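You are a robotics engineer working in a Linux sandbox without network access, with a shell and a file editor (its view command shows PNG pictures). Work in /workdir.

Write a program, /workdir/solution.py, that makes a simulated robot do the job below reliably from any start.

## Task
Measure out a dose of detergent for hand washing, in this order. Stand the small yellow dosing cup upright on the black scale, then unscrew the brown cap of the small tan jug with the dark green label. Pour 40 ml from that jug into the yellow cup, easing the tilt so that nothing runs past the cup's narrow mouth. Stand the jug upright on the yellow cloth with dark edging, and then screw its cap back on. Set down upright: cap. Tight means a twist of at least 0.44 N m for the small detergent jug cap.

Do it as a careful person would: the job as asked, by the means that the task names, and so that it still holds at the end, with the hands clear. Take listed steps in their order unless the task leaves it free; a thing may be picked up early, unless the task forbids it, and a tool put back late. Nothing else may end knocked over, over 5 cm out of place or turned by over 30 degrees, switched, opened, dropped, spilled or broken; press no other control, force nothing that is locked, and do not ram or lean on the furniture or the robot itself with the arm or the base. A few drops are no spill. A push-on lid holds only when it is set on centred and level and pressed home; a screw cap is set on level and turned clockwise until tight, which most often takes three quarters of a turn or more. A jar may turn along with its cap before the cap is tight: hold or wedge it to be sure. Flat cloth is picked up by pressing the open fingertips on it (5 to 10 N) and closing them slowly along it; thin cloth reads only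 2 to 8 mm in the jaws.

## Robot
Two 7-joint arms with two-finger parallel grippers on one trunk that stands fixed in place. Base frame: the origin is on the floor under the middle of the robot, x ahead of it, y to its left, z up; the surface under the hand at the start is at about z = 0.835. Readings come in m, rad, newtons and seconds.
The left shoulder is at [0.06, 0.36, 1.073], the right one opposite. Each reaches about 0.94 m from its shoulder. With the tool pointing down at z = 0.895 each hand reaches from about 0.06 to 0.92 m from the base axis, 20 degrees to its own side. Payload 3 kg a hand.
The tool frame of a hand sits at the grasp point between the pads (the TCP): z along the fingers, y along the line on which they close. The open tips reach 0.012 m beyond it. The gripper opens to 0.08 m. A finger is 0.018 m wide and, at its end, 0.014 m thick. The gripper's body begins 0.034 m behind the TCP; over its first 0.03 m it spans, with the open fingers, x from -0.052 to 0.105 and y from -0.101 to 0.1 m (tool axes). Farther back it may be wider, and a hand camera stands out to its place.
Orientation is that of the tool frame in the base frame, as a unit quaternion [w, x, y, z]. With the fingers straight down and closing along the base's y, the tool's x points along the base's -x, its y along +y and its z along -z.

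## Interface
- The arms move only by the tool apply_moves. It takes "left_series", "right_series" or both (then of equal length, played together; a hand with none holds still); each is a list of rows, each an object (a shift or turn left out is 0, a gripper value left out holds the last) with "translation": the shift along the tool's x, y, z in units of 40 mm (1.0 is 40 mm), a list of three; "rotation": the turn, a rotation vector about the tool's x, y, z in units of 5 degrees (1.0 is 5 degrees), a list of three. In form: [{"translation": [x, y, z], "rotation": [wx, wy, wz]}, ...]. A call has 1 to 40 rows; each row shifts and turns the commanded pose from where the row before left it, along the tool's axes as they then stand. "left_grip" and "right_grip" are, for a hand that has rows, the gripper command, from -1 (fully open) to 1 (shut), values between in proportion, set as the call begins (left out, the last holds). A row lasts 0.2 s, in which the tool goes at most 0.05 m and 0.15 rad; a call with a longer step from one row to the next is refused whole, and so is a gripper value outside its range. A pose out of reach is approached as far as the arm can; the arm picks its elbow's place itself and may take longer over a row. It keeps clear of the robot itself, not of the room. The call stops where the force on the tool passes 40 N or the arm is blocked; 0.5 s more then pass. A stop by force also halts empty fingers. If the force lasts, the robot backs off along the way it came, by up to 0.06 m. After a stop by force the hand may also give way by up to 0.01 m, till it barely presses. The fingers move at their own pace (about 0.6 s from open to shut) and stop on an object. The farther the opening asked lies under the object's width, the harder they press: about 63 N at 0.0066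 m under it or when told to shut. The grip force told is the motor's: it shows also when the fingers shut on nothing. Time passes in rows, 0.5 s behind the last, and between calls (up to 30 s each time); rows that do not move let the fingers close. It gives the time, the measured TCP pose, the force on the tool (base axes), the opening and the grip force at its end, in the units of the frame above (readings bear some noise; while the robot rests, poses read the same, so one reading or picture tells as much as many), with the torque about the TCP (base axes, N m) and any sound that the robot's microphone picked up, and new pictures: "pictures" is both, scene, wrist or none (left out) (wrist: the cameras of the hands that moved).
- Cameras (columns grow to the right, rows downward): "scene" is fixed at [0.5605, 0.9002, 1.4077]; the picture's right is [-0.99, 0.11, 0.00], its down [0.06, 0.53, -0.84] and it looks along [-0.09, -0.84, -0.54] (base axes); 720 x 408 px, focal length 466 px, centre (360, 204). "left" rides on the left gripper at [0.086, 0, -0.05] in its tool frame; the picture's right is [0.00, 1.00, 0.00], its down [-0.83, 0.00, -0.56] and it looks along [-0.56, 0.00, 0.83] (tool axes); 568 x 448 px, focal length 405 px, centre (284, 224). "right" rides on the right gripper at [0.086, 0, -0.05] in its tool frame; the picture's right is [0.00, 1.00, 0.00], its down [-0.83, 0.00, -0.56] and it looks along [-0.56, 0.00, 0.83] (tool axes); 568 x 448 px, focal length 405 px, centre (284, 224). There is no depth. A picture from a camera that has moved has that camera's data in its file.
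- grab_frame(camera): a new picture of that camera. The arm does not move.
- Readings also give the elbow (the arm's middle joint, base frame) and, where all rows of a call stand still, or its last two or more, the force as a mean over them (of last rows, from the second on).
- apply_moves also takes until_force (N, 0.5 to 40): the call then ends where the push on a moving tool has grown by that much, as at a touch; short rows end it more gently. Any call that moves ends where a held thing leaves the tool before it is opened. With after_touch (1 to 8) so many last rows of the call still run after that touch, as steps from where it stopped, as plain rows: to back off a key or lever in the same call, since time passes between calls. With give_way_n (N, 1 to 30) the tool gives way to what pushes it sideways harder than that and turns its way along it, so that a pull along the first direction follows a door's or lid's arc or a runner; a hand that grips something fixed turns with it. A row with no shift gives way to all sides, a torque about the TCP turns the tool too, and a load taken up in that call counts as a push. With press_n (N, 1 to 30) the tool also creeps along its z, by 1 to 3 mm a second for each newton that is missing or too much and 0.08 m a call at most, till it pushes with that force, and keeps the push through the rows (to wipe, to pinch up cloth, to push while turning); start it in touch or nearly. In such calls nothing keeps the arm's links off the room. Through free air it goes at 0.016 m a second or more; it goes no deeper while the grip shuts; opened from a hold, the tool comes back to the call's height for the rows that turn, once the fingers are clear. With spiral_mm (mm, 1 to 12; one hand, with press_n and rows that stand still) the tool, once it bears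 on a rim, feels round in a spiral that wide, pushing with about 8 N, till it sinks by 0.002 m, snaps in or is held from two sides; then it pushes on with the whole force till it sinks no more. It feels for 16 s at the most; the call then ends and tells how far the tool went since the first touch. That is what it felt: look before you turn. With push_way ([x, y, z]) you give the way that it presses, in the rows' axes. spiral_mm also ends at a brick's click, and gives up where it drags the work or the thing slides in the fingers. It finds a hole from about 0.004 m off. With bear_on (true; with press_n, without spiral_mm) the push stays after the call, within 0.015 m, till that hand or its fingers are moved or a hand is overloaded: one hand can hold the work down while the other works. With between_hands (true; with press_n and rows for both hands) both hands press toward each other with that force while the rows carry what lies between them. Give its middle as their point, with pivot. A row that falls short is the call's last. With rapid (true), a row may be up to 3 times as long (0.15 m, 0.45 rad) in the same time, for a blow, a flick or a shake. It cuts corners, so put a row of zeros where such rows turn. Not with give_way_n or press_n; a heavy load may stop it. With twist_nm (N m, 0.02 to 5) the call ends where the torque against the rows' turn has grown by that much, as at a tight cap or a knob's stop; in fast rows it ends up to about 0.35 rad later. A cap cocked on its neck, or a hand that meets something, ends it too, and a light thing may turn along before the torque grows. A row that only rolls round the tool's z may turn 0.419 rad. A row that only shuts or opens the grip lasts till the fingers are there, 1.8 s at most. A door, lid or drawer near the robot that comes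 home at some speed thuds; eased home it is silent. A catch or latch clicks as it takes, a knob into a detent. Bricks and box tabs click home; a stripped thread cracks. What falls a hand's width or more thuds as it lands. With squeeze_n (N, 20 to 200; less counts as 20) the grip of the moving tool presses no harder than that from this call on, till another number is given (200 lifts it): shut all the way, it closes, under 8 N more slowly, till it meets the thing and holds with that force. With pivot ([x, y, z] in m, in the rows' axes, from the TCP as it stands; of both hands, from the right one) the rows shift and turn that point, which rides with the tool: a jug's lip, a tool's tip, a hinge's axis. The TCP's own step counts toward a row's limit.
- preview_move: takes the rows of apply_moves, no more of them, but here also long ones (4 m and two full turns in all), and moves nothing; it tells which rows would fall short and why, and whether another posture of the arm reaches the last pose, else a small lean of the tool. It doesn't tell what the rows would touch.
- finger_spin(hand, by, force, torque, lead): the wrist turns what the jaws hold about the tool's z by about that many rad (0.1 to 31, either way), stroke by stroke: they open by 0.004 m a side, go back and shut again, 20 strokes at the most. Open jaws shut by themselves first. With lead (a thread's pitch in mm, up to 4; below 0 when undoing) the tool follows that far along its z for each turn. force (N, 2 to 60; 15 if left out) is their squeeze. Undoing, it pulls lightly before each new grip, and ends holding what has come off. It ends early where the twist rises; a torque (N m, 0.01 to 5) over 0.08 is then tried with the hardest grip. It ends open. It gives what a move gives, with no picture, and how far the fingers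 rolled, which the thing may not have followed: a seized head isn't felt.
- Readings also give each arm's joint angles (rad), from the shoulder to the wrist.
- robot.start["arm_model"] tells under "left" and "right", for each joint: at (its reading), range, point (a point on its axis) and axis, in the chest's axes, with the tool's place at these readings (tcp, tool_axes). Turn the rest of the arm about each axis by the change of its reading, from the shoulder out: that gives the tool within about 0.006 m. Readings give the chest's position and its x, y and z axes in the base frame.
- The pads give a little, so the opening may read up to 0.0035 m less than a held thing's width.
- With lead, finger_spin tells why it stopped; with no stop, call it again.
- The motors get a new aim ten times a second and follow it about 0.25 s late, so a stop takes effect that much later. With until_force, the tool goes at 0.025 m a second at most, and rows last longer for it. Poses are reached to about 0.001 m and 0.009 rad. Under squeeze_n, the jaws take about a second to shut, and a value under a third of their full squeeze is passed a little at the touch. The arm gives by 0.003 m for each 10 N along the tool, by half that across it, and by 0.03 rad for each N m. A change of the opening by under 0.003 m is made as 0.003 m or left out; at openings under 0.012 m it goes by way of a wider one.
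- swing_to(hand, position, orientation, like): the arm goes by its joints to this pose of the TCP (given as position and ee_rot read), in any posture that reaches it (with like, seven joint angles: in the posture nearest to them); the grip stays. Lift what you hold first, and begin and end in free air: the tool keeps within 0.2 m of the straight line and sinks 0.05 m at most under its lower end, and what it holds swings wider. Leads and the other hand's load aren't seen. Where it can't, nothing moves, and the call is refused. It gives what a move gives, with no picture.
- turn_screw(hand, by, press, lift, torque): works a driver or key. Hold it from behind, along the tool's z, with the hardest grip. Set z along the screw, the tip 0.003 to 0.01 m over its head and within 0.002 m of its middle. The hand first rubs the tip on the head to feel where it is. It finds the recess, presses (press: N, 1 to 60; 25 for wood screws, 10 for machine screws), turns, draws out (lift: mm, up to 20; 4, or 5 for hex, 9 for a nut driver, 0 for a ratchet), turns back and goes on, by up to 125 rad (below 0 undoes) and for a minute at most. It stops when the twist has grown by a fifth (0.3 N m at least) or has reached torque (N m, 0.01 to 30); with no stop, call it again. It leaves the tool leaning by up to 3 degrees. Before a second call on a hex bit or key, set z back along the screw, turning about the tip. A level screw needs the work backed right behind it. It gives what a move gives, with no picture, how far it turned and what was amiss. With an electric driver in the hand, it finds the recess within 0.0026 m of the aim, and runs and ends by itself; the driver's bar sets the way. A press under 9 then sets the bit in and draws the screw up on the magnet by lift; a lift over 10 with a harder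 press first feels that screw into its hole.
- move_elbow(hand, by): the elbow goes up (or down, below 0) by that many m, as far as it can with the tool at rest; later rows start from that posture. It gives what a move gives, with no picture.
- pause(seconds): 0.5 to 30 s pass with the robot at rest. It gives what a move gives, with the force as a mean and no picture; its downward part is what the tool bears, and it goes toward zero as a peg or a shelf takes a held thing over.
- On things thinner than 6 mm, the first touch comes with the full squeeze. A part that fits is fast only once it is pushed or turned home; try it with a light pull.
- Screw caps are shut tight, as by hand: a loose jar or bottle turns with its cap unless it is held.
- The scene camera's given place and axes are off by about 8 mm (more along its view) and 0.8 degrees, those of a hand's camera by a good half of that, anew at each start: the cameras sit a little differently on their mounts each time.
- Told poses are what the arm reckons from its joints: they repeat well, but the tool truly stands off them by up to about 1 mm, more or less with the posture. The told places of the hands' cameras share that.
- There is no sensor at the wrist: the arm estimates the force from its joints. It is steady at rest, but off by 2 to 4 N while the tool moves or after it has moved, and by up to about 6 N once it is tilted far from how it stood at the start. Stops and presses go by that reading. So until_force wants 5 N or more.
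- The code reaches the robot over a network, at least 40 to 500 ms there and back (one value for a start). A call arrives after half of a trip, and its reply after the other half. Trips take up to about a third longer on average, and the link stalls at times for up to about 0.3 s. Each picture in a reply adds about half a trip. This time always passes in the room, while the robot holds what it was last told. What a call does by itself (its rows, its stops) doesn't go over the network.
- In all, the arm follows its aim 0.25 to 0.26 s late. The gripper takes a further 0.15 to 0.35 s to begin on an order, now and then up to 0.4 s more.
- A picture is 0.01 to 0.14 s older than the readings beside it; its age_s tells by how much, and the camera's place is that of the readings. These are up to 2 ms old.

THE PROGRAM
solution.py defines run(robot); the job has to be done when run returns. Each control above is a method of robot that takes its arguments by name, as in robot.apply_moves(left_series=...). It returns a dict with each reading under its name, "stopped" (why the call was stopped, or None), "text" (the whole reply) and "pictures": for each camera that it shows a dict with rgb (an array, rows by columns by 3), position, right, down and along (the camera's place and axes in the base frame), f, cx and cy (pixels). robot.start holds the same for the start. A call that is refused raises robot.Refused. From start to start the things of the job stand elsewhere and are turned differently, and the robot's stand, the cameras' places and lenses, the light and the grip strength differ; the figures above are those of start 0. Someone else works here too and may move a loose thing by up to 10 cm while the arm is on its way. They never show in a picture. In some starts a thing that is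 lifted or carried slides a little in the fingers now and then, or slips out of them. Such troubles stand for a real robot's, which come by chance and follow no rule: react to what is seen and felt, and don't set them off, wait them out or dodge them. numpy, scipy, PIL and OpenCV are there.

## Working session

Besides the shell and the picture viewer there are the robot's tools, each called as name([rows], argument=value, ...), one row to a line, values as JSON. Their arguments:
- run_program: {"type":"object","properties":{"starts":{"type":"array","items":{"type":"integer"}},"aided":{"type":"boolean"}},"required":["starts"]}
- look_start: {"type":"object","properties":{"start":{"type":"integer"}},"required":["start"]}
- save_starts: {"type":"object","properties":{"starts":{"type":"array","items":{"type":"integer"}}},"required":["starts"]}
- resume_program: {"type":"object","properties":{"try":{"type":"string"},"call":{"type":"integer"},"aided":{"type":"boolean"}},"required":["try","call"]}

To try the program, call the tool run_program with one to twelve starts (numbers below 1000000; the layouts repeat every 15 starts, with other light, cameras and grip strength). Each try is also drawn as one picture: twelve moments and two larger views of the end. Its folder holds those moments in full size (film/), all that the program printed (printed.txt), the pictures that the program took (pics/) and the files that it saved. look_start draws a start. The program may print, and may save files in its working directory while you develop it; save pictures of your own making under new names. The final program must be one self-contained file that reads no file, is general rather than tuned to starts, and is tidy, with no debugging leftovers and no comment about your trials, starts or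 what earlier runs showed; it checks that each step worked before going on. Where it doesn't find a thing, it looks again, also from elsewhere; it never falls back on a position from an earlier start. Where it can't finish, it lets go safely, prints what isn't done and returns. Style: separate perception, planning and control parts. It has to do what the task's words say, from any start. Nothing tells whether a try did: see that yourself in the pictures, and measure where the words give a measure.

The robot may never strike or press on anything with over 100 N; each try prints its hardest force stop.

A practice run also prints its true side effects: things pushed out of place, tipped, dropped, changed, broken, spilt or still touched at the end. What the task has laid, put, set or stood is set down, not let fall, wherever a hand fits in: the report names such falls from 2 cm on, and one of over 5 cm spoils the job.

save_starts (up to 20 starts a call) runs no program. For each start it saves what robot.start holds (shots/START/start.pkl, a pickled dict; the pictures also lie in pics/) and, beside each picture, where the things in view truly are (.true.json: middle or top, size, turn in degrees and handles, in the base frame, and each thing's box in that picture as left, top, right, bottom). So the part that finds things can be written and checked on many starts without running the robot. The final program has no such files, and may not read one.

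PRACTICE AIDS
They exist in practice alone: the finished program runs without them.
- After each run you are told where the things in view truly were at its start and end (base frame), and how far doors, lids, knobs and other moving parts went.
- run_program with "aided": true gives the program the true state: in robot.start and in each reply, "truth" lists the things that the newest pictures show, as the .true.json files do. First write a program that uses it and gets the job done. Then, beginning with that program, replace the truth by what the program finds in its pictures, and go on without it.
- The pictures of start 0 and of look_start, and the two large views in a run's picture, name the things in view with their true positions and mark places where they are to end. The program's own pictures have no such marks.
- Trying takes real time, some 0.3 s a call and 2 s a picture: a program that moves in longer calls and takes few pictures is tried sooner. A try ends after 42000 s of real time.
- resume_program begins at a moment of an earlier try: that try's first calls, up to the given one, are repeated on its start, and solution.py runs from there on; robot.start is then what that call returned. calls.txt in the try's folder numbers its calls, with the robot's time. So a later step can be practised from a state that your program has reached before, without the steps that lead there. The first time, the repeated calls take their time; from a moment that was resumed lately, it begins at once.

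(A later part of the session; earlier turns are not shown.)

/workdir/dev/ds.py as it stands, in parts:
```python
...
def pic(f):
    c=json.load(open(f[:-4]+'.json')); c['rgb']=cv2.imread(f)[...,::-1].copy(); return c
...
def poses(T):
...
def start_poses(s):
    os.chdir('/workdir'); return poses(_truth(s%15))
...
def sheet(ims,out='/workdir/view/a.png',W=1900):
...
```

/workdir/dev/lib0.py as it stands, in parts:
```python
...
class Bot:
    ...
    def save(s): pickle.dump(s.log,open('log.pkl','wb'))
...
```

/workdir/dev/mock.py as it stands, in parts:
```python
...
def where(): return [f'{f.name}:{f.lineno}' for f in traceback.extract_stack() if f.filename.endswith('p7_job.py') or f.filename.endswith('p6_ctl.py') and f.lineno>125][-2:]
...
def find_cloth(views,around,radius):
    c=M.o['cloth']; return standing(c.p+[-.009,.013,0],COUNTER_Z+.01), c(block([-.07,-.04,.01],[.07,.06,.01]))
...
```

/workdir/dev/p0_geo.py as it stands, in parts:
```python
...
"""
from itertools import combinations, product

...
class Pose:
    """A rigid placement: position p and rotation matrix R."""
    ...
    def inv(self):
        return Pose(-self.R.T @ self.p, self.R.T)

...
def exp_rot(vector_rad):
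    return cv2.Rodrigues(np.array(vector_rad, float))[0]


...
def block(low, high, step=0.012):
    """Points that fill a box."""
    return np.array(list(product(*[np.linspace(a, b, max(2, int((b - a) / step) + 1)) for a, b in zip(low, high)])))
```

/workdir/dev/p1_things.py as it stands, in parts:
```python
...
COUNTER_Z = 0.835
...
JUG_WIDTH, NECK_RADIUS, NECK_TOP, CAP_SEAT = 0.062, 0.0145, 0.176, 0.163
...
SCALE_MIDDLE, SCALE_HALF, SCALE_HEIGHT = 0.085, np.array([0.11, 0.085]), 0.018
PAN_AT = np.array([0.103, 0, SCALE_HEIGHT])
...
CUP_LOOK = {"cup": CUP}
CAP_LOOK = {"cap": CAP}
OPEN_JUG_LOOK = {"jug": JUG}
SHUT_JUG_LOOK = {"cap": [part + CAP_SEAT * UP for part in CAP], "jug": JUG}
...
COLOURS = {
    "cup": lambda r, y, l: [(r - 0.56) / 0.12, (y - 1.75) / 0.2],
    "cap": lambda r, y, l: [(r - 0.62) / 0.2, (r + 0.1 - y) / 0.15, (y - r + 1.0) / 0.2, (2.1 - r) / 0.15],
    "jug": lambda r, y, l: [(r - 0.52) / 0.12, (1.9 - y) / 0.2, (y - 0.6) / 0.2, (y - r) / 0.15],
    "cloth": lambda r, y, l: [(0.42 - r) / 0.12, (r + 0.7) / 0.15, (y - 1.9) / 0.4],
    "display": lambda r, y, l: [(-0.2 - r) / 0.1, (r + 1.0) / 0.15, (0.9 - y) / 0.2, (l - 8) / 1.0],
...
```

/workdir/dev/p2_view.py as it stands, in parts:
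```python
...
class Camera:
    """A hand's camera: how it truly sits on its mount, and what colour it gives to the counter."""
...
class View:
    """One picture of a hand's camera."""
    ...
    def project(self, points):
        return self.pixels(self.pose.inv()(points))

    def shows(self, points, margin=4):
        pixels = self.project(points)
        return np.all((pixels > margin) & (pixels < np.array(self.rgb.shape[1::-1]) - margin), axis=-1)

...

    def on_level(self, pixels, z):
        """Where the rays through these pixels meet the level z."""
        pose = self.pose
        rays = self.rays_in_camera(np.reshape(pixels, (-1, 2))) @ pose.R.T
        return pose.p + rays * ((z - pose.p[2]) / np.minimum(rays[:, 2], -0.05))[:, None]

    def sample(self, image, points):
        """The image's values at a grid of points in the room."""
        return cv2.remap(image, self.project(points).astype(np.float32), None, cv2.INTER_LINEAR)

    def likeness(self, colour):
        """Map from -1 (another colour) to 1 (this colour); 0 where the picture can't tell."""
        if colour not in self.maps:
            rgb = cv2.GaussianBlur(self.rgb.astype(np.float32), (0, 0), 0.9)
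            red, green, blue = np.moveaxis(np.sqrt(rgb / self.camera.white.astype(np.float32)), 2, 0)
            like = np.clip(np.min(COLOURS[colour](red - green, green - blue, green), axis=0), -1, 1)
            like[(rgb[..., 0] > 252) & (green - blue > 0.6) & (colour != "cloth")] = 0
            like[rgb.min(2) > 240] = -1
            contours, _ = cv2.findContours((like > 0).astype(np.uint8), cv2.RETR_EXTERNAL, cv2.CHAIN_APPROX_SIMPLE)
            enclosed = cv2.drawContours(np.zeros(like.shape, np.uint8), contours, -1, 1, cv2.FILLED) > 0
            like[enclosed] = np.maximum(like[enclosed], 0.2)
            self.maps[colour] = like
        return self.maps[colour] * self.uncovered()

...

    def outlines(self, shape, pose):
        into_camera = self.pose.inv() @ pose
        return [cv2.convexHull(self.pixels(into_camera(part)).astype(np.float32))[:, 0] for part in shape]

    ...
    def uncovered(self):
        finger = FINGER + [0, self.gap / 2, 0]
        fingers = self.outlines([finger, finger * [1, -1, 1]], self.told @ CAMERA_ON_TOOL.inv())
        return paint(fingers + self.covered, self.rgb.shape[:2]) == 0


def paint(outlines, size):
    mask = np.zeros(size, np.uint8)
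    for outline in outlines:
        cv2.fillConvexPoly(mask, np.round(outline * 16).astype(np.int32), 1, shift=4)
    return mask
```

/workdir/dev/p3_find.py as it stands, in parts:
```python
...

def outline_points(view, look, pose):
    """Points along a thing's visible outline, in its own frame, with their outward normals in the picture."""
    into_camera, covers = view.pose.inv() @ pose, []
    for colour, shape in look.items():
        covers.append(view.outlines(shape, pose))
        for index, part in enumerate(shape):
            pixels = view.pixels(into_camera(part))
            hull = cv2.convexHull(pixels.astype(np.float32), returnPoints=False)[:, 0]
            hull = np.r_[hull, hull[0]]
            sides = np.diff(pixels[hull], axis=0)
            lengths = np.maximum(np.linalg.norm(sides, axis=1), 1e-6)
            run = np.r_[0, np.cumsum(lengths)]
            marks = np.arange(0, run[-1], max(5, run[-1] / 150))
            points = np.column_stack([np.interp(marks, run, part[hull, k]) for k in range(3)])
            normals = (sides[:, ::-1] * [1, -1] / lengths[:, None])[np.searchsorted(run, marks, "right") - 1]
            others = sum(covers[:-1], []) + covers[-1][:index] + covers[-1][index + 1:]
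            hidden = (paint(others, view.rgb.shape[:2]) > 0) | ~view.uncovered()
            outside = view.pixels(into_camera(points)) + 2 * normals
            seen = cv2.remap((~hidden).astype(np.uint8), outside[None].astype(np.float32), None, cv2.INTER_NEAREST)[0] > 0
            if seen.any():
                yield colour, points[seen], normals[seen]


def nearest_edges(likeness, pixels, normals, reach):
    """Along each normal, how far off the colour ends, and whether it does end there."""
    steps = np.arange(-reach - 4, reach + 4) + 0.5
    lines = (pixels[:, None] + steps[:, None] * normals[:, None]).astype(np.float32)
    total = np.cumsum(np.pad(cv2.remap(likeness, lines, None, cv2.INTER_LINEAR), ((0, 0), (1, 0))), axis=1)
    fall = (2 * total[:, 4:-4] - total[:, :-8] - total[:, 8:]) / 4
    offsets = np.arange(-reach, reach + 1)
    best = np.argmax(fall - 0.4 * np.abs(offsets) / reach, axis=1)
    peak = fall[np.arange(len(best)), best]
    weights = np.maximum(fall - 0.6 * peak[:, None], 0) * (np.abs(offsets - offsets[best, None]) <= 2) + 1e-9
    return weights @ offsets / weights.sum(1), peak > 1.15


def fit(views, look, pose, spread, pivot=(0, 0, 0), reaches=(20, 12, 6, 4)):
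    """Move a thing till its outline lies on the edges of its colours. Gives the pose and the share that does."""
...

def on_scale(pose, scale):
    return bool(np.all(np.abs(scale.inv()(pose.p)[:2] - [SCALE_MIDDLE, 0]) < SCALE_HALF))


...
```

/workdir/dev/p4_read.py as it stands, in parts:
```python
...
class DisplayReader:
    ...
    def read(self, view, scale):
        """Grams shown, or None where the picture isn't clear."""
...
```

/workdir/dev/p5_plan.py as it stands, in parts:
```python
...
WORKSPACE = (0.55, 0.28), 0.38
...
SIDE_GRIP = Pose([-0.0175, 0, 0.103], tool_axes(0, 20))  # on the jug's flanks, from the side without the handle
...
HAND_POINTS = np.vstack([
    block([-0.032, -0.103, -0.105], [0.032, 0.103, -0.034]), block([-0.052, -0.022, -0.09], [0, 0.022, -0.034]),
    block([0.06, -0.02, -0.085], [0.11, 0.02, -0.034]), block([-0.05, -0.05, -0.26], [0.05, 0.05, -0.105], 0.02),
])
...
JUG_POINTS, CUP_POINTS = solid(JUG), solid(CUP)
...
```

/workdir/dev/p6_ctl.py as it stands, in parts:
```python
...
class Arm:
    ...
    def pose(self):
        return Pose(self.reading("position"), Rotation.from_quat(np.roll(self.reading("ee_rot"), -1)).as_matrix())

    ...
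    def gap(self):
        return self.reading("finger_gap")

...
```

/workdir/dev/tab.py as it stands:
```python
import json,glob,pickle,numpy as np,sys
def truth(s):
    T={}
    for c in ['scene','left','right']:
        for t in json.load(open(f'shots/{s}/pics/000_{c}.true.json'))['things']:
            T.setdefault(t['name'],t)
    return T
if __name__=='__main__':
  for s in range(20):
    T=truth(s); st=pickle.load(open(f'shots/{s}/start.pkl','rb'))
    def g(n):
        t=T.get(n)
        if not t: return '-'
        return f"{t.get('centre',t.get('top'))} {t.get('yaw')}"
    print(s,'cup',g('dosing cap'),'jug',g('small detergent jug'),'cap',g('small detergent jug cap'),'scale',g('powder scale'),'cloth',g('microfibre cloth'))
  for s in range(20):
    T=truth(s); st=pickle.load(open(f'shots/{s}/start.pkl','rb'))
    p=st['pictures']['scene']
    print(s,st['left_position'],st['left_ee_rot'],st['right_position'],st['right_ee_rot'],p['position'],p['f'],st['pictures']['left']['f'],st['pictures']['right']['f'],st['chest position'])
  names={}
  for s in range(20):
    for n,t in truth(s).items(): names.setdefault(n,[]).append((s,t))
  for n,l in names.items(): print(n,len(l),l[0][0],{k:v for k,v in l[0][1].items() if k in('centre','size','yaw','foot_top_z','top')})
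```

View /workdir/view/a.png

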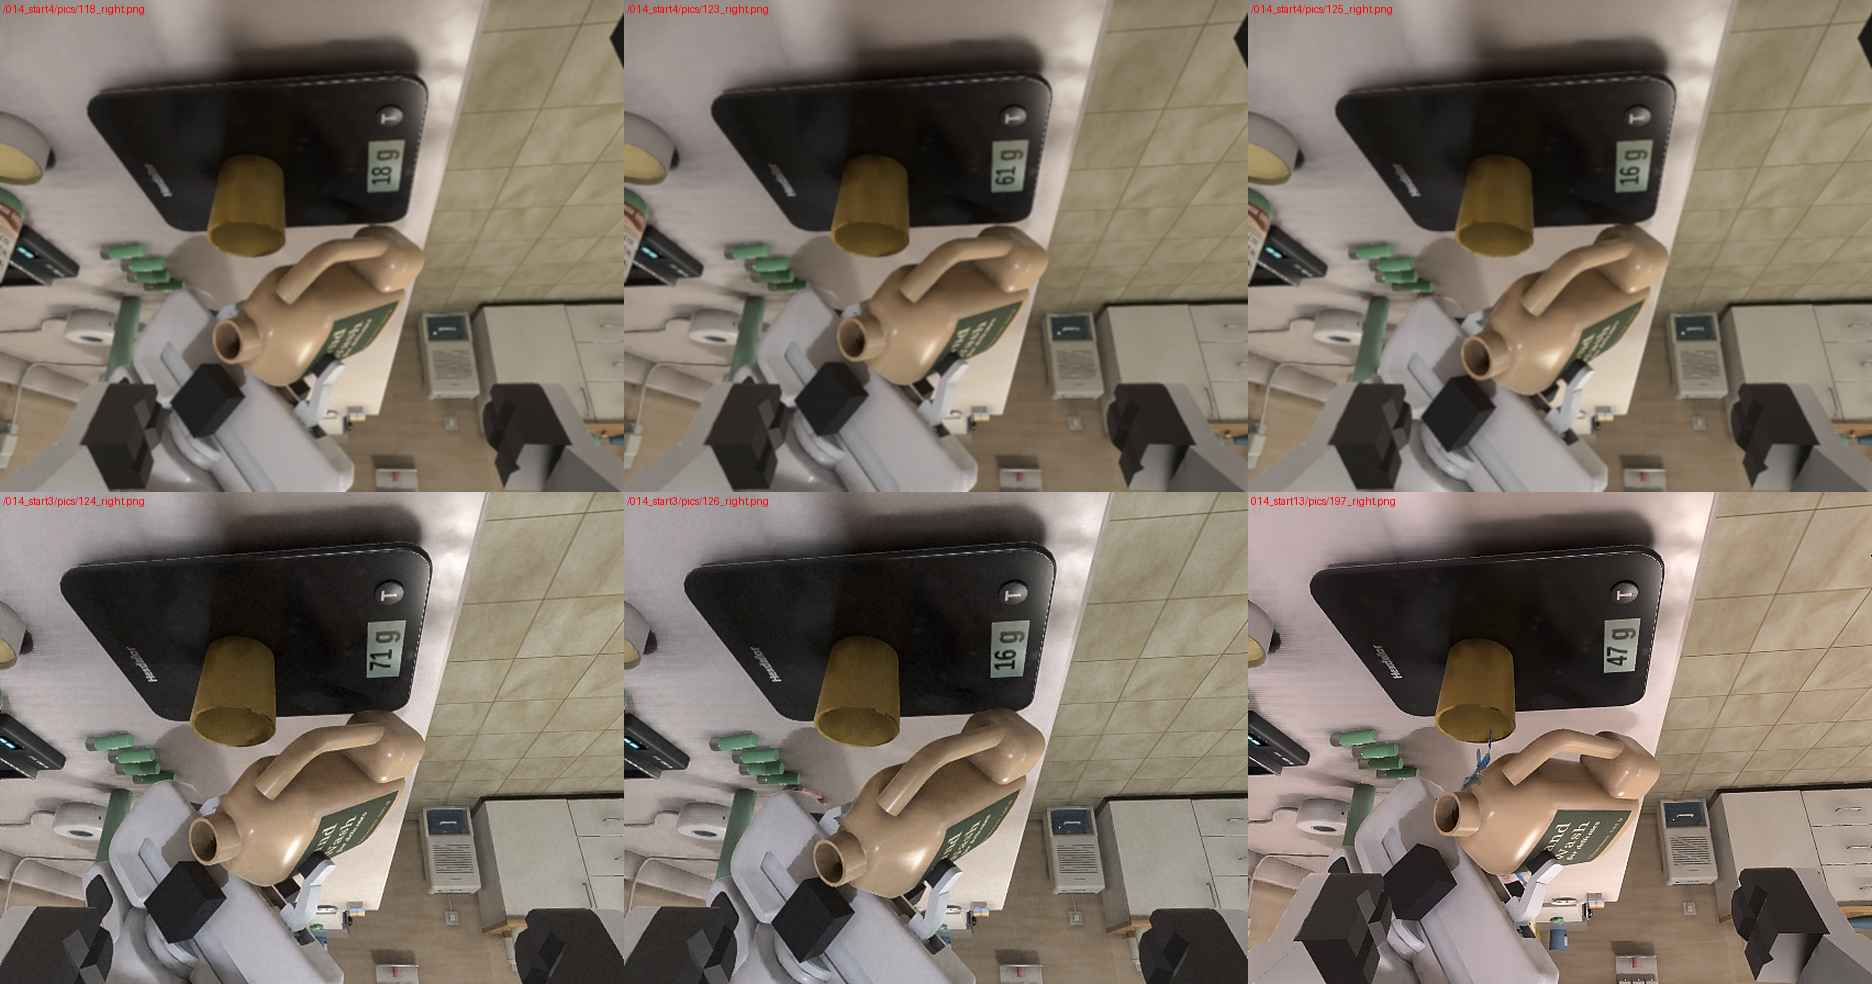

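```bash
cd /workdir/dev; cat >> ds.py <<'EOF'

def load(r):
    L=pickle.load(open(f'/workdir/runs/{r}/log.pkl','rb')); fs=sorted(f for f in glob.glob(f'/workdir/runs/{r}/pics/*.png') if '/000_' not in f)
    cams={}
    for h,(p,R,w) in L.get('cams',{}).items(): c=Camera(); c.mount=Pose(p,R); c.white=w; cams[h]=c
    def view(i):
        d=L['views'][i]; v=View(pic(fs[i]),cams[d['side']],d['gap']); v.covered=list(d['covered']); v.truth=d['truth']; v.readings=d['readings']; v.side=d['side']; return v
    return L,view
def tool(readings,h): return Pose(readings[h+'_position'],Rotation.from_quat(np.roll(readings[h+'_ee_rot'],-1)).as_matrix())
EOF
python3 - <<'EOF'
exec(open('/workdir/dev/ds.py').read())
for r,ids in(('014_start4',(30,32,33,35,36)),('014_start3',(32,33,34,35)),('014_start13',(30,33,34,35,36,38,40,45,60)),('014_start2',(30,33,34,35,36,38,40,45,60))):
    L,view=load(r); o=start_poses(int(r.split('start')[1])); sc=o['scale']
    for i in ids:
        rd=L['views'][i]['readings']; T=tool(rd,'left')
        def cl(P):
            q=sc.inv()(P); m=np.all(np.abs(q[:,:2]-[SCALE_MIDDLE,0])<SCALE_HALF+0.002,axis=1)
            k=np.argmin(np.where(m,q[:,2],9)); return round(1e3*(q[k,2]-SCALE_HEIGHT),1),T.inv()(P[k]).round(3).tolist(),q[k,:2].round(3).tolist()
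        J=T@SIDE_GRIP.inv()
        cup=sc(PAN_AT)
        dc=cKDTree(CUP_POINTS+cup)
        print(r,i,round(J.lean,1),'hand',cl(T(HAND_POINTS)),'jug',cl(J(JUG_POINTS))[0],'to cup',round(dc.query(T(HAND_POINTS))[0].min()*1e3),round(dc.query(J(JUG_POINTS))[0].min()*1e3),'lowest',round(1e3*(T(HAND_POINTS)[:,2].min()-COUNTER_Z)),round(1e3*(J(JUG_POINTS)[:,2].min()-COUNTER_Z)))
EOF
```

```text
014_start4 30 63.5 hand (np.float64(58.8), [0.006, 0.103, -0.034], [0.166, 0.078]) jug 9.7 to cup 53 19 lowest 71 28
014_start4 32 64.9 hand (np.float64(55.7), [0.006, 0.103, -0.034], [0.165, 0.079]) jug 8.7 to cup 50 16 lowest 68 27
014_start4 33 65.6 hand (np.float64(55.1), [0.006, 0.103, -0.034], [0.164, 0.079]) jug 9.4 to cup 50 15 lowest 68 27
014_start4 35 66.1 hand (np.float64(53.7), [0.006, 0.103, -0.034], [0.164, 0.08]) jug 8.3 to cup 49 14 lowest 67 26
014_start4 36 61.6 hand (np.float64(61.7), [0.006, 0.103, -0.034], [0.166, 0.076]) jug 9.1 to cup 55 22 lowest 73 27
014_start3 32 64.7 hand (np.float64(57.7), [0.006, 0.103, -0.034], [0.167, 0.077]) jug 10.6 to cup 53 18 lowest 70 29
014_start3 33 65.5 hand (np.float64(56.5), [0.006, 0.103, -0.034], [0.168, 0.078]) jug 10.0 to cup 52 16 lowest 69 28
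014_start3 34 66.4 hand (np.float64(54.0), [0.006, 0.103, -0.034], [0.167, 0.079]) jug 10.1 to cup 50 14 lowest 67 28
014_start3 35 61.4 hand (np.float64(59.6), [0.019, 0.103, -0.034], [0.166, 0.086]) jug 10.5 to cup 56 22 lowest 74 28
014_start13 30 63.6 hand (np.float64(61.8), [0.006, 0.103, -0.034], [0.175, 0.084]) jug 14.4 to cup 64 22 lowest 74 32
014_start13 33 65.8 hand (np.float64(56.7), [0.006, 0.103, -0.034], [0.173, 0.086]) jug 13.9 to cup 60 19 lowest 69 32
014_start13 34 66.8 hand (np.float64(58.7), [-0.006, 0.103, -0.034], [0.177, 0.075]) jug 14.3 to cup 60 18 lowest 69 32
014_start13 35 67.5 hand (np.float64(53.9), [0.006, 0.103, -0.034], [0.172, 0.087]) jug 14.0 to cup 58 16 lowest 67 32
014_start13 36 68.3 hand (np.float64(55.5), [-0.006, 0.103, -0.034], [0.176, 0.076]) jug 14.4 to cup 57 15 lowest 67 32
014_start13 38 70.1 hand (np.float64(55.1), [-0.006, 0.103, -0.034], [0.175, 0.077]) jug 17.4 to cup 57 14 lowest 68 35
014_start13 40 71.7 hand (np.float64(55.2), [-0.006, 0.103, -0.034], [0.174, 0.079]) jug 22.5 to cup 57 15 lowest 69 38
014_start13 45 74.0 hand (np.float64(54.5), [-0.006, 0.103, -0.034], [0.173, 0.081]) jug 29.0 to cup 57 14 lowest 70 42
014_start13 60 76.1 hand (np.float64(54.2), [-0.006, 0.103, -0.034], [0.172, 0.083]) jug 34.8 to cup 57 15 lowest 71 47
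014_start2 30 63.5 hand (np.float64(60.8), [0.006, 0.103, -0.034], [0.17, 0.082]) jug 11.8 to cup 59 21 lowest 73 30
014_start2 33 66.0 hand (np.float64(56.8), [0.006, 0.103, -0.034], [0.168, 0.084]) jug 12.4 to cup 56 17 lowest 70 30
014_start2 34 66.8 hand (np.float64(54.5), [0.006, 0.103, -0.034], [0.167, 0.085]) jug 11.6 to cup 54 15 lowest 68 30
014_start2 35 67.7 hand (np.float64(54.0), [0.006, 0.103, -0.034], [0.167, 0.086]) jug 12.2 to cup 54 14 lowest 68 30
014_start2 36 68.5 hand (np.float64(52.0), [0.006, 0.103, -0.034], [0.167, 0.086]) jug 11.6 to cup 52 12 lowest 66 30
014_start2 38 69.9 hand (np.float64(52.5), [0.006, 0.103, -0.034], [0.165, 0.087]) jug 15.4 to cup 52 13 lowest 67 33
014_start2 40 70.3 hand (np.float64(54.2), [-0.006, 0.103, -0.034], [0.17, 0.077]) jug 15.1 to cup 52 13 lowest 67 33
014_start2 45 71.3 hand (np.float64(54.2), [-0.006, 0.103, -0.034], [0.169, 0.077]) jug 17.3 to cup 52 13 lowest 68 35
014_start2 60 72.9 hand (np.float64(54.6), [-0.006, 0.103, -0.034], [0.168, 0.078]) jug 21.2 to cup 52 14 lowest 69 39
```

```bash
cd /workdir/dev; cat > t1.py <<'EOF'
exec(open('/workdir/dev/ds.py').read())
def dbg(v,look,pose,z=1.5):
    im=cv2.resize(v.rgb,None,fx=z,fy=z,interpolation=cv2.INTER_CUBIC); P=[]
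    for colour,points,normals in outline_points(v,look,pose):
        px=v.project(pose(points)); off,sharp=nearest_edges(v.likeness(colour),px,normals,4)
        for p,o,s in zip(px,off,sharp): cv2.circle(im,tuple(np.round((p+.5)*z-.5).astype(int)),1,(0,255,0) if s and abs(o)<3 else (255,0,0),-1)
        P.append(px)
    P=np.vstack(P)*z; lo=np.maximum(P.min(0)-25,0).astype(int); hi=(P.max(0)+25).astype(int)
    like=np.max([v.likeness(c) for c in look],axis=0); l=cv2.resize(((like+1)*127).astype(np.uint8),None,fx=z,fy=z)
    return [im[lo[1]:hi[1],lo[0]:hi[0]],l[lo[1]:hi[1],lo[0]:hi[0]]]
if __name__=='__main__':
  ims=[]
  for r in('014_start2','014_start4','014_start3','014_start1'):
    L,view=load(r)
    for kind,name,ids,a,res in L['events']:
        if kind=='confirm' and res is None:
            vs=[view(i) for i in ids]; p,sh=fit(vs,globals()[name],Pose(*a[0]),a[1]); print(r,name,ids,round(sh,2),(p.p-a[0][0]).round(4),round(p.lean,1),round(p.gap(Pose(*a[0]))[0],4))
            if r!='014_start4': ims+=dbg(vs[-1],globals()[name],p,1.0)
  sheet(ims)
EOF
python3 t1.py
```

```text
014_start2 OPEN_JUG_LOOK [17] 0.41 [ 0.0008 -0.0094 -0.0075] 3.1 0.012
014_start2 OPEN_JUG_LOOK [79] 0.44 [-0.0017  0.0026 -0.0021] 3.5 0.0038
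014_start2 OPEN_JUG_LOOK [80, 81] 0.45 [-0.0028 -0.0069  0.0025] 3.4 0.0079
014_start4 OPEN_JUG_LOOK [17] 0.48 [ 0.0039 -0.0106 -0.0117] 3.2 0.0162
014_start4 OPEN_JUG_LOOK [43] 0.44 [ 0.0058  0.0035 -0.0253] 4.8 0.0262
014_start4 OPEN_JUG_LOOK [44, 45] 0.45 [-0.0082  0.0005  0.0037] 0.8 0.009
014_start3 CUP_LOOK [9] 0.39 [-0.0003  0.0008  0.    ] 0.0 0.0009
014_start3 OPEN_JUG_LOOK [17] 0.43 [ 0.     -0.0089 -0.0062] 2.6 0.0108
014_start3 OPEN_JUG_LOOK [42] 0.41 [-0.0057  0.0037 -0.0043] 2.5 0.008
014_start3 OPEN_JUG_LOOK [43, 44] 0.42 [ 0.003  -0.004   0.0016] 3.1 0.0052
014_start1 CUP_LOOK [10] 0.41 [-0.0001  0.0012  0.    ] 0.0 0.0012
```

View /workdir/view/a.png

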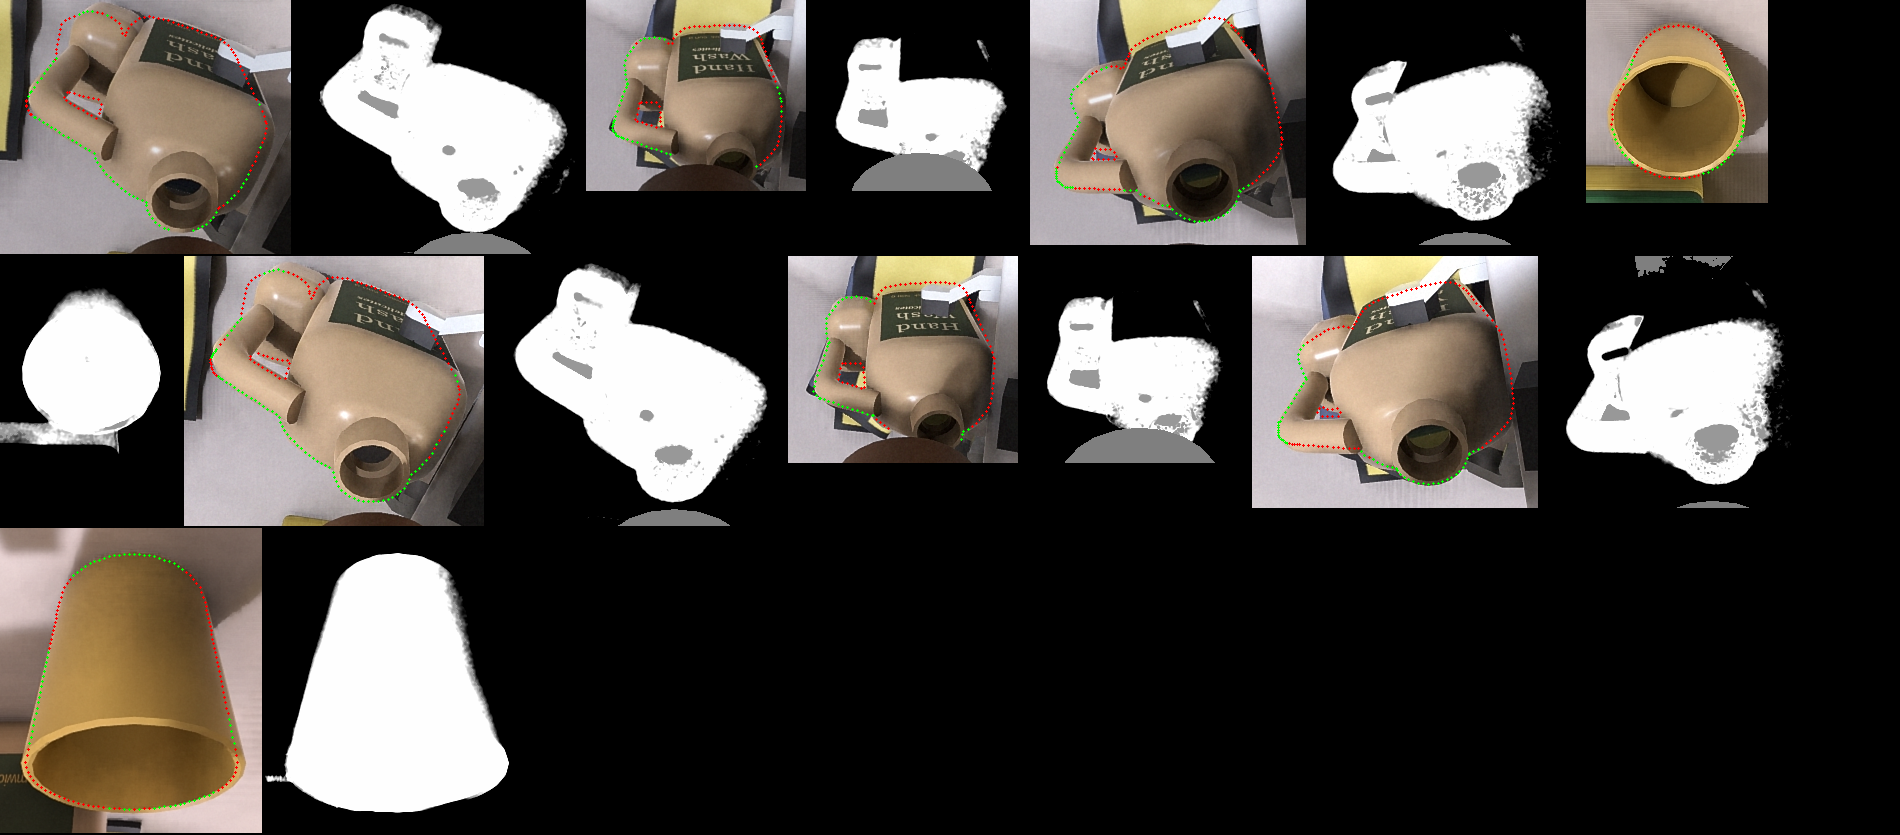

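```bash
cd /workdir/dev; python3 - <<'EOF'
exec(open('/workdir/dev/ds.py').read())
L,view=load('013_start0'); print([v['truth'].get('small detergent jug cap') for v in L['views'][-2:]])
L,view=load('014_start11'); print([v['truth'].get('small detergent jug') for v in L['views'][-2:]])
ims=[]
for r in('014_start2','014_start4','014_start3','014_start13'):
    L,view=load(r); o=start_poses(int(r.split('start')[1]))
    vs=[view(i) for i in range(9)]; c,pts=find_cloth(vs,*WORKSPACE); print(r,'survey',(c.p-o['cloth'].p).round(3),round(c.yaw),len(pts))
    for i,v in enumerate(L['views']):
        if 'jug_onto_cloth' in v['step'] and 'look_past_cap' in v['step']:
            w=view(i); c2,pts=find_cloth([w],c.p,0.2); print('  ',i,(c2.p-o['cloth'].p).round(3),round(c2.yaw),len(pts)); ims.append(w.rgb)
    T=L['views'][-1]['truth']; print(T.get('small detergent jug'))
    ims.append(view(len(L['views'])-1).rgb)
sheet(ims[:6],W=1720)
EOF
```

```text
[{'name': 'small detergent jug cap', 'centre': [0.417, 0.032, 0.853], 'size': [0.038, 0.036, 0.042], 'yaw': -29.0, 'tilt': 98, 'foot_top_z': [0.825, 0.88]}, {'name': 'small detergent jug cap', 'centre': [0.413, 0.036, 0.853], 'size': [0.038, 0.036, 0.042], 'yaw': -26.0, 'tilt': 99, 'foot_top_z': [0.824, 0.882]}]
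[{'name': 'small detergent jug', 'centre': [0.651, 0.104, 0.926], 'size': [0.117, 0.062, 0.176], 'yaw': -87.0, 'tilt': 4, 'foot_top_z': [0.834, 1.018], 'handles': [[0.653, 0.055, 0.931]]}, {'name': 'small detergent jug', 'centre': [0.65, 0.104, 0.926], 'size': [0.117, 0.062, 0.176], 'yaw': -87.0, 'tilt': 4, 'foot_top_z': [0.834, 1.018], 'handles': [[0.653, 0.055, 0.931]]}]
014_start2 survey [-0.012  0.016  0.01 ] -174 1529
   78 [-0.025  0.013  0.01 ] -179 1231Traceback (most recent call last):
  File "<stdin>", line 10, in <module>
TypeError: cannot unpack non-iterable NoneType object
```

View /workdir/view/a.png

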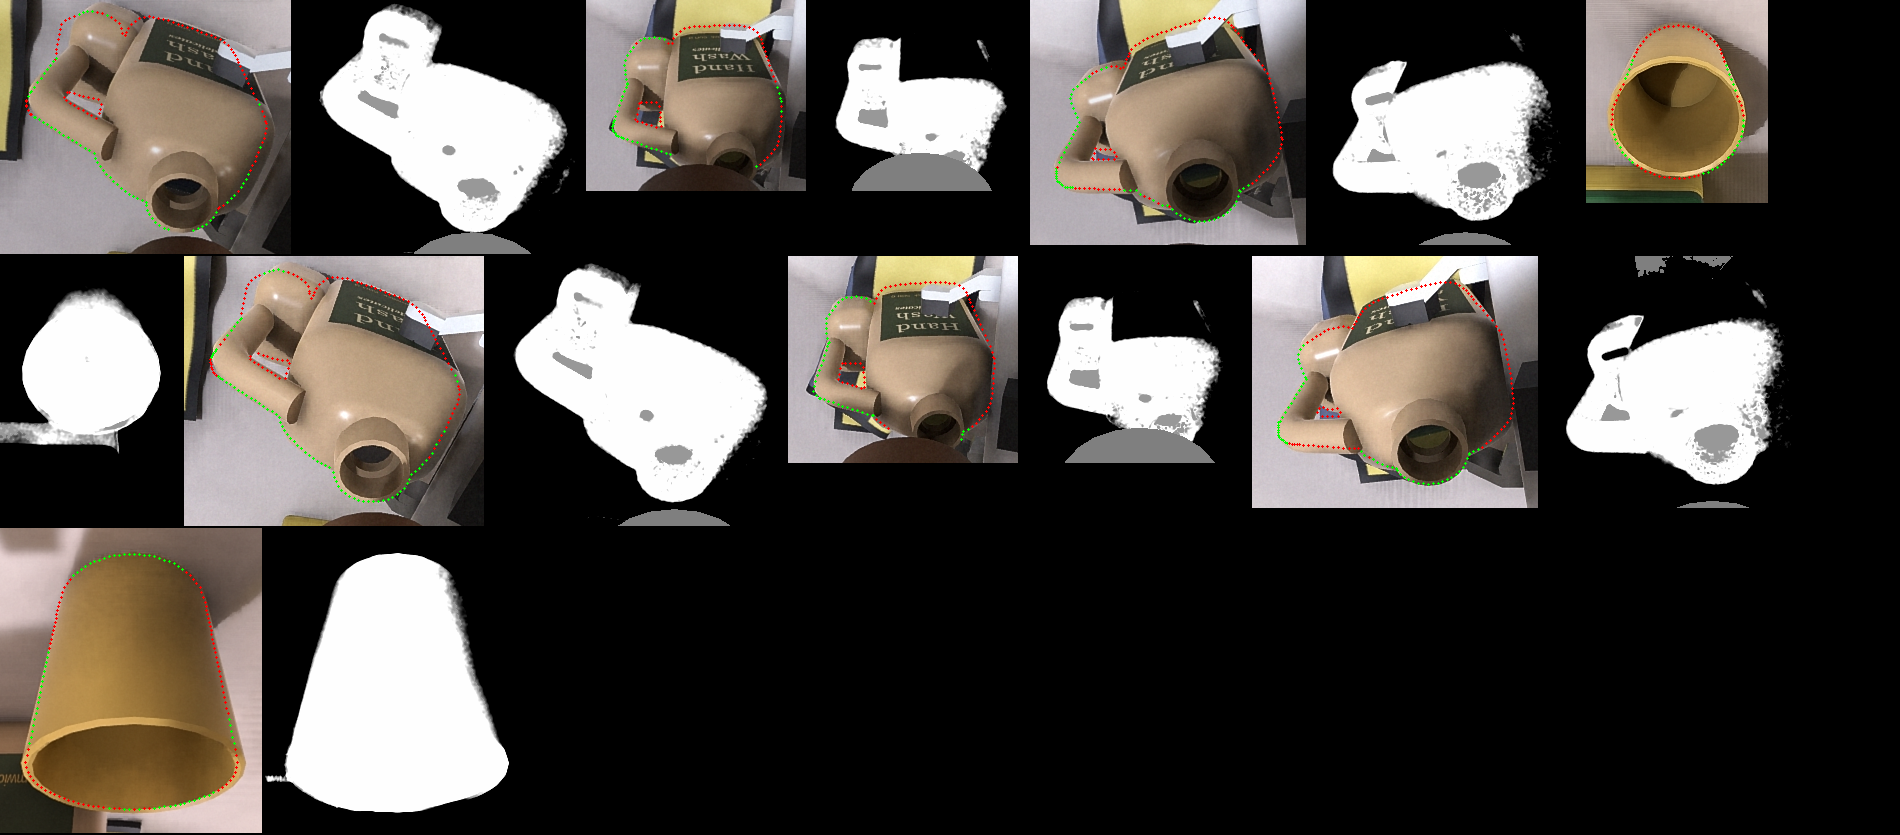

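```bash
cd /workdir/dev; python3 - <<'EOF'
p='/workdir/dev/p2_view.py'; s=open(p).read()
old=s[s.index('    def likeness(self, colour):'):s.index('    def outlines(self, shape, pose):')]
new='''    @cached_property
    def tones(self):
        """Red less green, green less blue, and green: of the roots of the white-balanced channels."""
        rgb = cv2.GaussianBlur(self.rgb.astype(np.float32), (0, 0), 0.9)
        red, green, blue = cv2.split(np.sqrt(rgb / self.camera.white.astype(np.float32)))
        return cv2.merge([red - green, green - blue, green])

    def likeness(self, colour):
        """Map from -1 (another colour) to 1 (this colour); 0 where the picture can't tell."""
        if colour not in self.maps:
            like = np.clip(np.min(COLOURS[colour](*cv2.split(self.tones)), axis=0), -1, 1)
            like[(self.rgb[..., 0] > 252) & (self.tones[..., 1] > 0.6) & (colour != "cloth")] = 0
            like[self.rgb.min(2) > 240] = -1
            if colour == "jug":
                beside = cv2.dilate((like > 0.5).astype(np.uint8), np.ones((61, 61))) > 0
                like = np.where(beside, np.maximum(like, np.minimum(self.likeness("label"), 0.5)), like)
            contours, _ = cv2.findContours((like > 0).astype(np.uint8), cv2.RETR_EXTERNAL, cv2.CHAIN_APPROX_SIMPLE)
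            enclosed = cv2.drawContours(np.zeros(like.shape, np.uint8), contours, -1, 1, cv2.FILLED) > 0
            like[enclosed] = np.maximum(like[enclosed], 0.2)
            self.maps[colour] = like
        return self.maps[colour] * self.uncovered()

'''
s=s.replace(old,new)
old=s[s.index('    def on_level(self'):s.index('    def sample(self')]
s=s.replace(old,'')
open(p,'w').write(s)
p='/workdir/dev/p0_geo.py'; s=open(p).read()
s=s.replace("from itertools import","from functools import cached_property\nfrom itertools import")
open(p,'w').write(s)
EOF
cat > c1.py <<'EOF'
exec(open('/workdir/dev/ds.py').read())
# label colour statistics
RUNS=['013_start0','014_start2','014_start4','014_start13','014_start11','014_start1','014_start3']
for r in RUNS:
    L,view=load(r)
    for i in(1,2,7,8,12,15,16):
        if i>=len(L['views']): continue
        v=view(i); o=poses(v.truth)
        if 'jug' not in o: continue
        for sd in(-1,1):
            n=o['jug'].R@[0,sd,0]; c=o['jug']([0,sd*.031,.06]); d=v.pose.p-c
            cos=n@d/np.linalg.norm(d)
            if cos>0.15:
                g=o['jug'](block([-.025,sd*.031,.03],[.025,sd*.031,.1],.002)); g=g[v.shows(g)]
                if len(g)>200:
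                    t=v.sample(v.tones,g[None])[0]; t=t[t[:,2]<np.percentile(t[:,2],55)]; print(r,i,sd,round(cos,2),np.percentile(t,[10,50,90],axis=0).T.round(2).tolist())
EOF
python3 c1.py | sed 's/0000[0-9]*//g; s/9999[0-9]*//g' | head -40
```

```text
013_start0 2 1 0.24 [[-0.17, -0.15, -0.08], [-0.09, 0.05, 0.18], [13.0, 13.98, 14.13]]
013_start0 7 -1 0.33 [[-0.44, -0.3, -0.11], [1.0, 1.15, 1.23], [7.6, 7.84, 8.65]]
013_start0 16 -1 0.16 [[-0.33, -0.2, -0.05], [0.43, 0.64, 0.73], [7.65, 7.83, 8.25]]
014_start2 2 -1 0.35 [[-0.24, -0.13, 0.14], [1.01, 1.17, 1.33], [5.76, 6.31, 6.61]]
014_start2 7 1 0.19 [[-0.04, 0.0, 0.07], [0.27, 0.33, 0.37], [12.43, 14.05, 14.24]]
014_start2 16 -1 0.17 [[-0.29, -0.17, -0.01], [0.05, 0.67, 0.8], [8.11, 8.49, 9.15]]
014_start4 2 1 0.27 [[0.11, 0.19, 0.33], [0.36, 0.64, 0.73], [10.51, 11.46, 11.8]]
014_start4 7 -1 0.24 [[-0.37, -0.26, 0.05], [0.93, 1.06, 1.19], [7.96, 8.22, 8.59]]
014_start4 12 -1 0.18 [[-0.36, -0.28, -0.09], [0.82, 0.9, 1.01], [8.2, 8.32, 8.45]]
014_start4 16 -1 0.19 [[-0.35, -0.18, -0.06], [0.08, 0.71, 0.81], [7.1, 7.34, 7.93]]
014_start13 2 -1 0.33 [[-0.52, -0.42, -0.13], [0.99, 1.09, 1.17], [8.34, 8.51, 8.66]]
014_start13 7 1 0.33 [[-0.04, -0.0, 0.05], [0.3, 0.4, 0.44], [11.65, 13.22, 13.31]]
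014_start13 16 -1 0.17 [[-0.34, -0.22, -0.04], [0.62, 0.74, 0.85], [8.08, 8.42, 8.76]]
014_start11 1 -1 0.53 [[-0.49, -0.39, -0.2], [0.85, 0.97, 1.07], [6.37, 6.53, 6.78]]
014_start11 2 -1 0.71 [[-0.54, -0.47, -0.3], [0.94, 1.02, 1.11], [7.23, 7.37, 7.54]]
014_start11 7 -1 0.37 [[-0.44, -0.31, -0.09], [1.0, 1.1, 1.23], [8.14, 8.39, 8.96]]
014_start11 8 -1 0.49 [[-0.52, -0.39, -0.18], [1.05, 1.12, 1.24], [7.91, 8.1, 8.52]]
014_start11 12 -1 0.19 [[-0.42, -0.29, -0.14], [0.8, 0.9, 1.0], [8.66, 8.83, 9.22]]
014_start11 15 -1 0.52 [[-0.56, -0.48, -0.32], [1.05, 1.12, 1.22], [7.42, 7.54, 7.62]]
014_start1 1 1 0.15 [[-0.08, -0.04, 0.02], [0.13, 0.19, 0.25], [13.85, 14.47, 14.65]]
014_start1 2 1 0.33 [[0.15, 0.18, 0.22], [0.45, 0.59, 0.65], [10.24, 11.75, 12.07]]
014_start1 7 -1 0.16 [[-0.25, -0.09, 0.11], [0.84, 1.02, 1.1], [7.6, 7.91, 8.41]]
014_start1 12 -1 0.18 [[-0.35, -0.27, -0.1], [0.89, 0.99, 1.11], [8.03, 8.28, 8.53]]
014_start1 16 -1 0.19 [[-0.33, -0.18, -0.06], [0.02, 0.72, 0.84], [8.16, 8.52, 9.12]]
014_start3 2 -1 0.21 [[-0.45, -0.29, -0.11], [1.06, 1.15, 1.25], [8.12, 8.37, 8.96]]
014_start3 7 1 0.33 [[-0.03, -0.01, 0.07], [0.11, 0.18, 0.23], [11.51, 13.37, 13.51]]
014_start3 16 -1 0.16 [[-0.36, -0.24, -0.07], [-0.02, 0.71, 0.85], [8.12, 8.38, 8.92]]
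```

```bash
cd /workdir/dev; python3 - <<'EOF'
p='/workdir/dev/p1_things.py'; s=open(p).read()
s=s.replace('''    "cloth": lambda''','''    "label": lambda r, y, l: [(0.15 - r) / 0.1, (r + 0.8) / 0.1, (y - 0.5) / 0.15, (1.5 - y) / 0.15, (10 - l) / 0.7],
    "cloth": lambda''')
open(p,'w').write(s)
p='/workdir/dev/p3_find.py'; s=open(p).read()
old=s[s.index('def nearest_edges('):s.index('def on_scale(')]
new='''def steps_along(image, pixels, normals, reach, width):
    """At each whole offset along the normals, the image's mean just inside less its mean just outside."""
    offsets = np.arange(-reach - width, reach + width) + 0.5
    lines = cv2.remap(image, (pixels[:, None] + offsets[:, None] * normals[:, None]).astype(np.float32), None, cv2.INTER_LINEAR,
                      borderMode=cv2.BORDER_REPLICATE)
    total = np.cumsum(np.concatenate([0 * lines[:, :1], lines], axis=1), axis=1)
    return (2 * total[:, width:-width] - total[:, :-2 * width] - total[:, 2 * width:]) / width


def nearest_edges(view, colour, pixels, normals, reach):
    """Along each normal, how far off the thing's edge lies, and whether there is one.

    From afar the edge is where the colour ends. Near by it is the sharpest change of tone, since sheen pales the rims.
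    """
    fall = steps_along(view.likeness(colour), pixels, normals, reach, 4)
    if reach > NEAR_REACH:
        strength = fall / 1.15
    else:
        change = np.linalg.norm(steps_along(view.tones, pixels, normals, reach, 2) * [3, 3, 1], axis=2)
        strength = np.sqrt(change / 0.7) * np.clip(1 + 0.5 * fall, 0.3, 1.5)
    offsets = np.arange(-reach, reach + 1)
    best = np.argmax(strength * (1 - 0.2 * np.abs(offsets) / reach), axis=1)
    peak = strength[np.arange(len(best)), best]
    weights = np.maximum(strength - 0.8 * peak[:, None], 0) * (np.abs(offsets - offsets[best, None]) <= 2) + 1e-9
    return weights @ offsets / weights.sum(1), peak > 1


def coloured_share(views, look, pose):
    """Of what the pictures show within the thing's outline, the share that has the thing's colours."""
    good = total = 0
    for view in views:
        free = view.uncovered()
        for colour, shape in look.items():
            inside = free & (paint(view.outlines(shape, pose), free.shape) > 0)
            good, total, free = good + np.sum(view.likeness(colour)[inside] >= 0), total + inside.sum(), free & ~inside
    return good / max(total, 300)


def fit(views, look, pose, spread, pivot=(0, 0, 0), reaches=(22, 12, 8, 5, 4)):
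    """Move a thing till its outline lies on its edges in the pictures. Gives the pose and its merit, from 0 to 1."""
    free, pivot = spread > 0, Pose(pivot)

    def moved(x):
        change = np.zeros(6)
        change[free] = x * spread[free]
        return pose @ pivot @ Pose(change[:3], exp_rot(change[3:])) @ pivot.inv()

    def misses(x):
        now = moved(x)
        return np.concatenate([np.sum(view.project(now(points)) * normals, axis=1) - goals for view, points, normals, goals in edges])

    x = np.zeros(free.sum())
    for reach in reaches:
        edges, count = [], 0
        for view in views:
            for colour, points, normals in outline_points(view, look, moved(x)):
                pixels = view.project(moved(x)(points))
                offsets, sharp = nearest_edges(view, colour, pixels, normals, reach)
                edges.append((view, points[sharp], normals[sharp], (np.sum(pixels * normals, axis=1) + offsets)[sharp]))
                count += len(points)
        if sum(len(edge[1]) for edge in edges) < 12:
            return pose, 0.0
        for _ in range(5):
            miss = misses(x)
            slopes = np.column_stack([(misses(x + 1e-3 * unit) - miss) / 1e-3 for unit in np.eye(len(x))])
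            weighted = slopes.T * EDGE_TRUST / len(miss) / (1 + (miss / (0.45 * reach))**2)
            x = x - np.linalg.solve(weighted @ slopes + np.eye(len(x)), weighted @ miss + x)
    return moved(x), np.sum(np.abs(misses(x)) < 2.5) / max(count, 30) * coloured_share(views, look, moved(x))


def confirm(views, look, pose, spread, least=0.5):
    """The pose of a thing made exact, or None if it isn't about there."""
    seen, merit = fit(views, look, pose, spread)
    return seen if merit >= least and seen.gap(pose)[0] < 0.015 else None


'''
s=s.replace(old,new)
s=s.replace('''

def outline_points(''','''NEAR_REACH = 5  # pixels
EDGE_TRUST = 6.0  # a whole outline weighs as much as this many marks that are each good to a pixel


def outline_points(''')
open(p,'w').write(s)
EOF
sed -i 's/nearest_edges(v.likeness(colour),px,normals,4)/nearest_edges(v,colour,px,normals,4)/' t1.py
cat > shape.py <<'EOF'
# residuals of the outline per model place, over many logged views
exec(open('/workdir/dev/ds.py').read())
RUNS=sys.argv[2:]
name=sys.argv[1]; key={'CUP':'cup','CAP':'cap','JUG':'jug'}[name]; tn={'cup':'dosing cap','cap':'small detergent jug cap','jug':'small detergent jug'}[key]
rows=[]
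for r in RUNS:
    L,view=load(r); last=None
    for i,d in enumerate(L['views']):
        T=d['truth']
        if tn not in T or T[tn]['tilt']>0: continue
        P=tool(d['readings'],d['side']); 
        if last is not None and P.gap(last)[0]<0.01: continue
        last=P; v=view(i); o=poses(T); pose=o[key]
        look={'cup':CUP_LOOK,'cap':CAP_LOOK,'jug':SHUT_JUG_LOOK if 'cap' in o and abs(o['cap'].p[2]-pose.p[2]-CAP_SEAT)<.003 else OPEN_JUG_LOOK}[key]
        if v.shows(pose(np.vstack(look[key]))).mean()<0.85: continue
        p,m=fit([v],look,pose,np.array([.002,.002,.001,0,0,.01*(key=='jug')]),reaches=(5,5,4))
        if m<0.4: continue
        for colour,points,normals in outline_points(v,look,p):
            if colour!=key: continue
            px=v.project(p(points)); off,sharp=nearest_edges(v,colour,px,normals,5); depth=(v.pose.inv()@p)(points)[:,2]
            n3=(np.c_[normals,0*off]@v.pose.R.T)@p.R
            rows.append(np.c_[points,off*depth/v.f*1e3,n3,depth,np.full(len(off),len(rows))][sharp])
R=np.vstack(rows); np.save(f'/tmp/res_{name}.npy',R); print(len(rows),'views',len(R))
if key!='jug':
    side=np.abs(R[:,6])<0.35
    for z in np.arange(0,0.06,0.003):
        m=(R[:,2]>=z-1e-4)&(R[:,2]<z+.003-1e-4)
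        f=lambda m:'%5.2f (%d)'%(np.median(R[m,3]),m.sum()) if m.sum()>5 else '-'
        print(round(z,3),'side',f(m&side),'up',f(m&(R[:,6]>.35)),'down',f(m&(R[:,6]<-.35)))
EOF
R="013_start0 013_start2 014_start2 014_start4 014_start13 014_start11 014_start1 014_start3"; python3 shape.py CUP $R; python3 shape.py CAP $R;  python3 shape.py JUG $R
```

```text
87 views 4815
0.0 side -0.30 (608) up - down -0.10 (717)
0.003 side -0.24 (61) up - down -
0.006 side -0.19 (73) up - down -
0.009 side -0.12 (65) up - down -
0.012 side -0.01 (65) up - down -
0.015 side -0.11 (72) up - down -
0.018 side  0.08 (69) up - down -
0.021 side  0.09 (62) up - down -
0.024 side  0.29 (67) up - down -
0.027 side  0.16 (64) up - down  0.29 (6)
0.03 side  0.33 (71) up - down -
0.033 side  0.47 (68) up - down -
0.036 side  0.44 (60) up - down -
0.039 side  0.51 (67) up - down -
0.042 side  0.76 (65) up - down -
0.045 side  0.64 (72) up - down -
0.048 side  0.70 (74) up - down -
0.051 side  0.84 (61) up - down -
0.054 side  0.82 (65) up - down  0.84 (6)
0.057 side  0.57 (1131) up  0.07 (1056) down  0.90 (28)
190 views 5154
0.0 side  0.11 (751) up - down  0.13 (968)
0.003 side  0.08 (95) up - down -
0.006 side  0.13 (114) up - down -
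0.009 side  0.21 (100) up - down -
0.012 side  0.24 (99) up - down -
0.015 side  0.13 (841) up -0.08 (138) down  0.33 (18)
0.018 side - up - down -
0.021 side -0.28 (20) up - down -
0.024 side -0.38 (23) up - down -
0.027 side -0.21 (62) up - down -
0.03 side -0.26 (76) up - down -
0.033 side -0.20 (99) up - down -
0.036 side -0.21 (99) up - down -
0.039 side -0.08 (683) up  0.21 (516) down -0.13 (6)
0.042 side -0.03 (20) up  0.17 (408) down -
0.045 side - up - down -
0.048 side - up - down -
0.051 side - up - down -
0.054 side - up - down -
0.057 side - up - down -
282 views 7658
```

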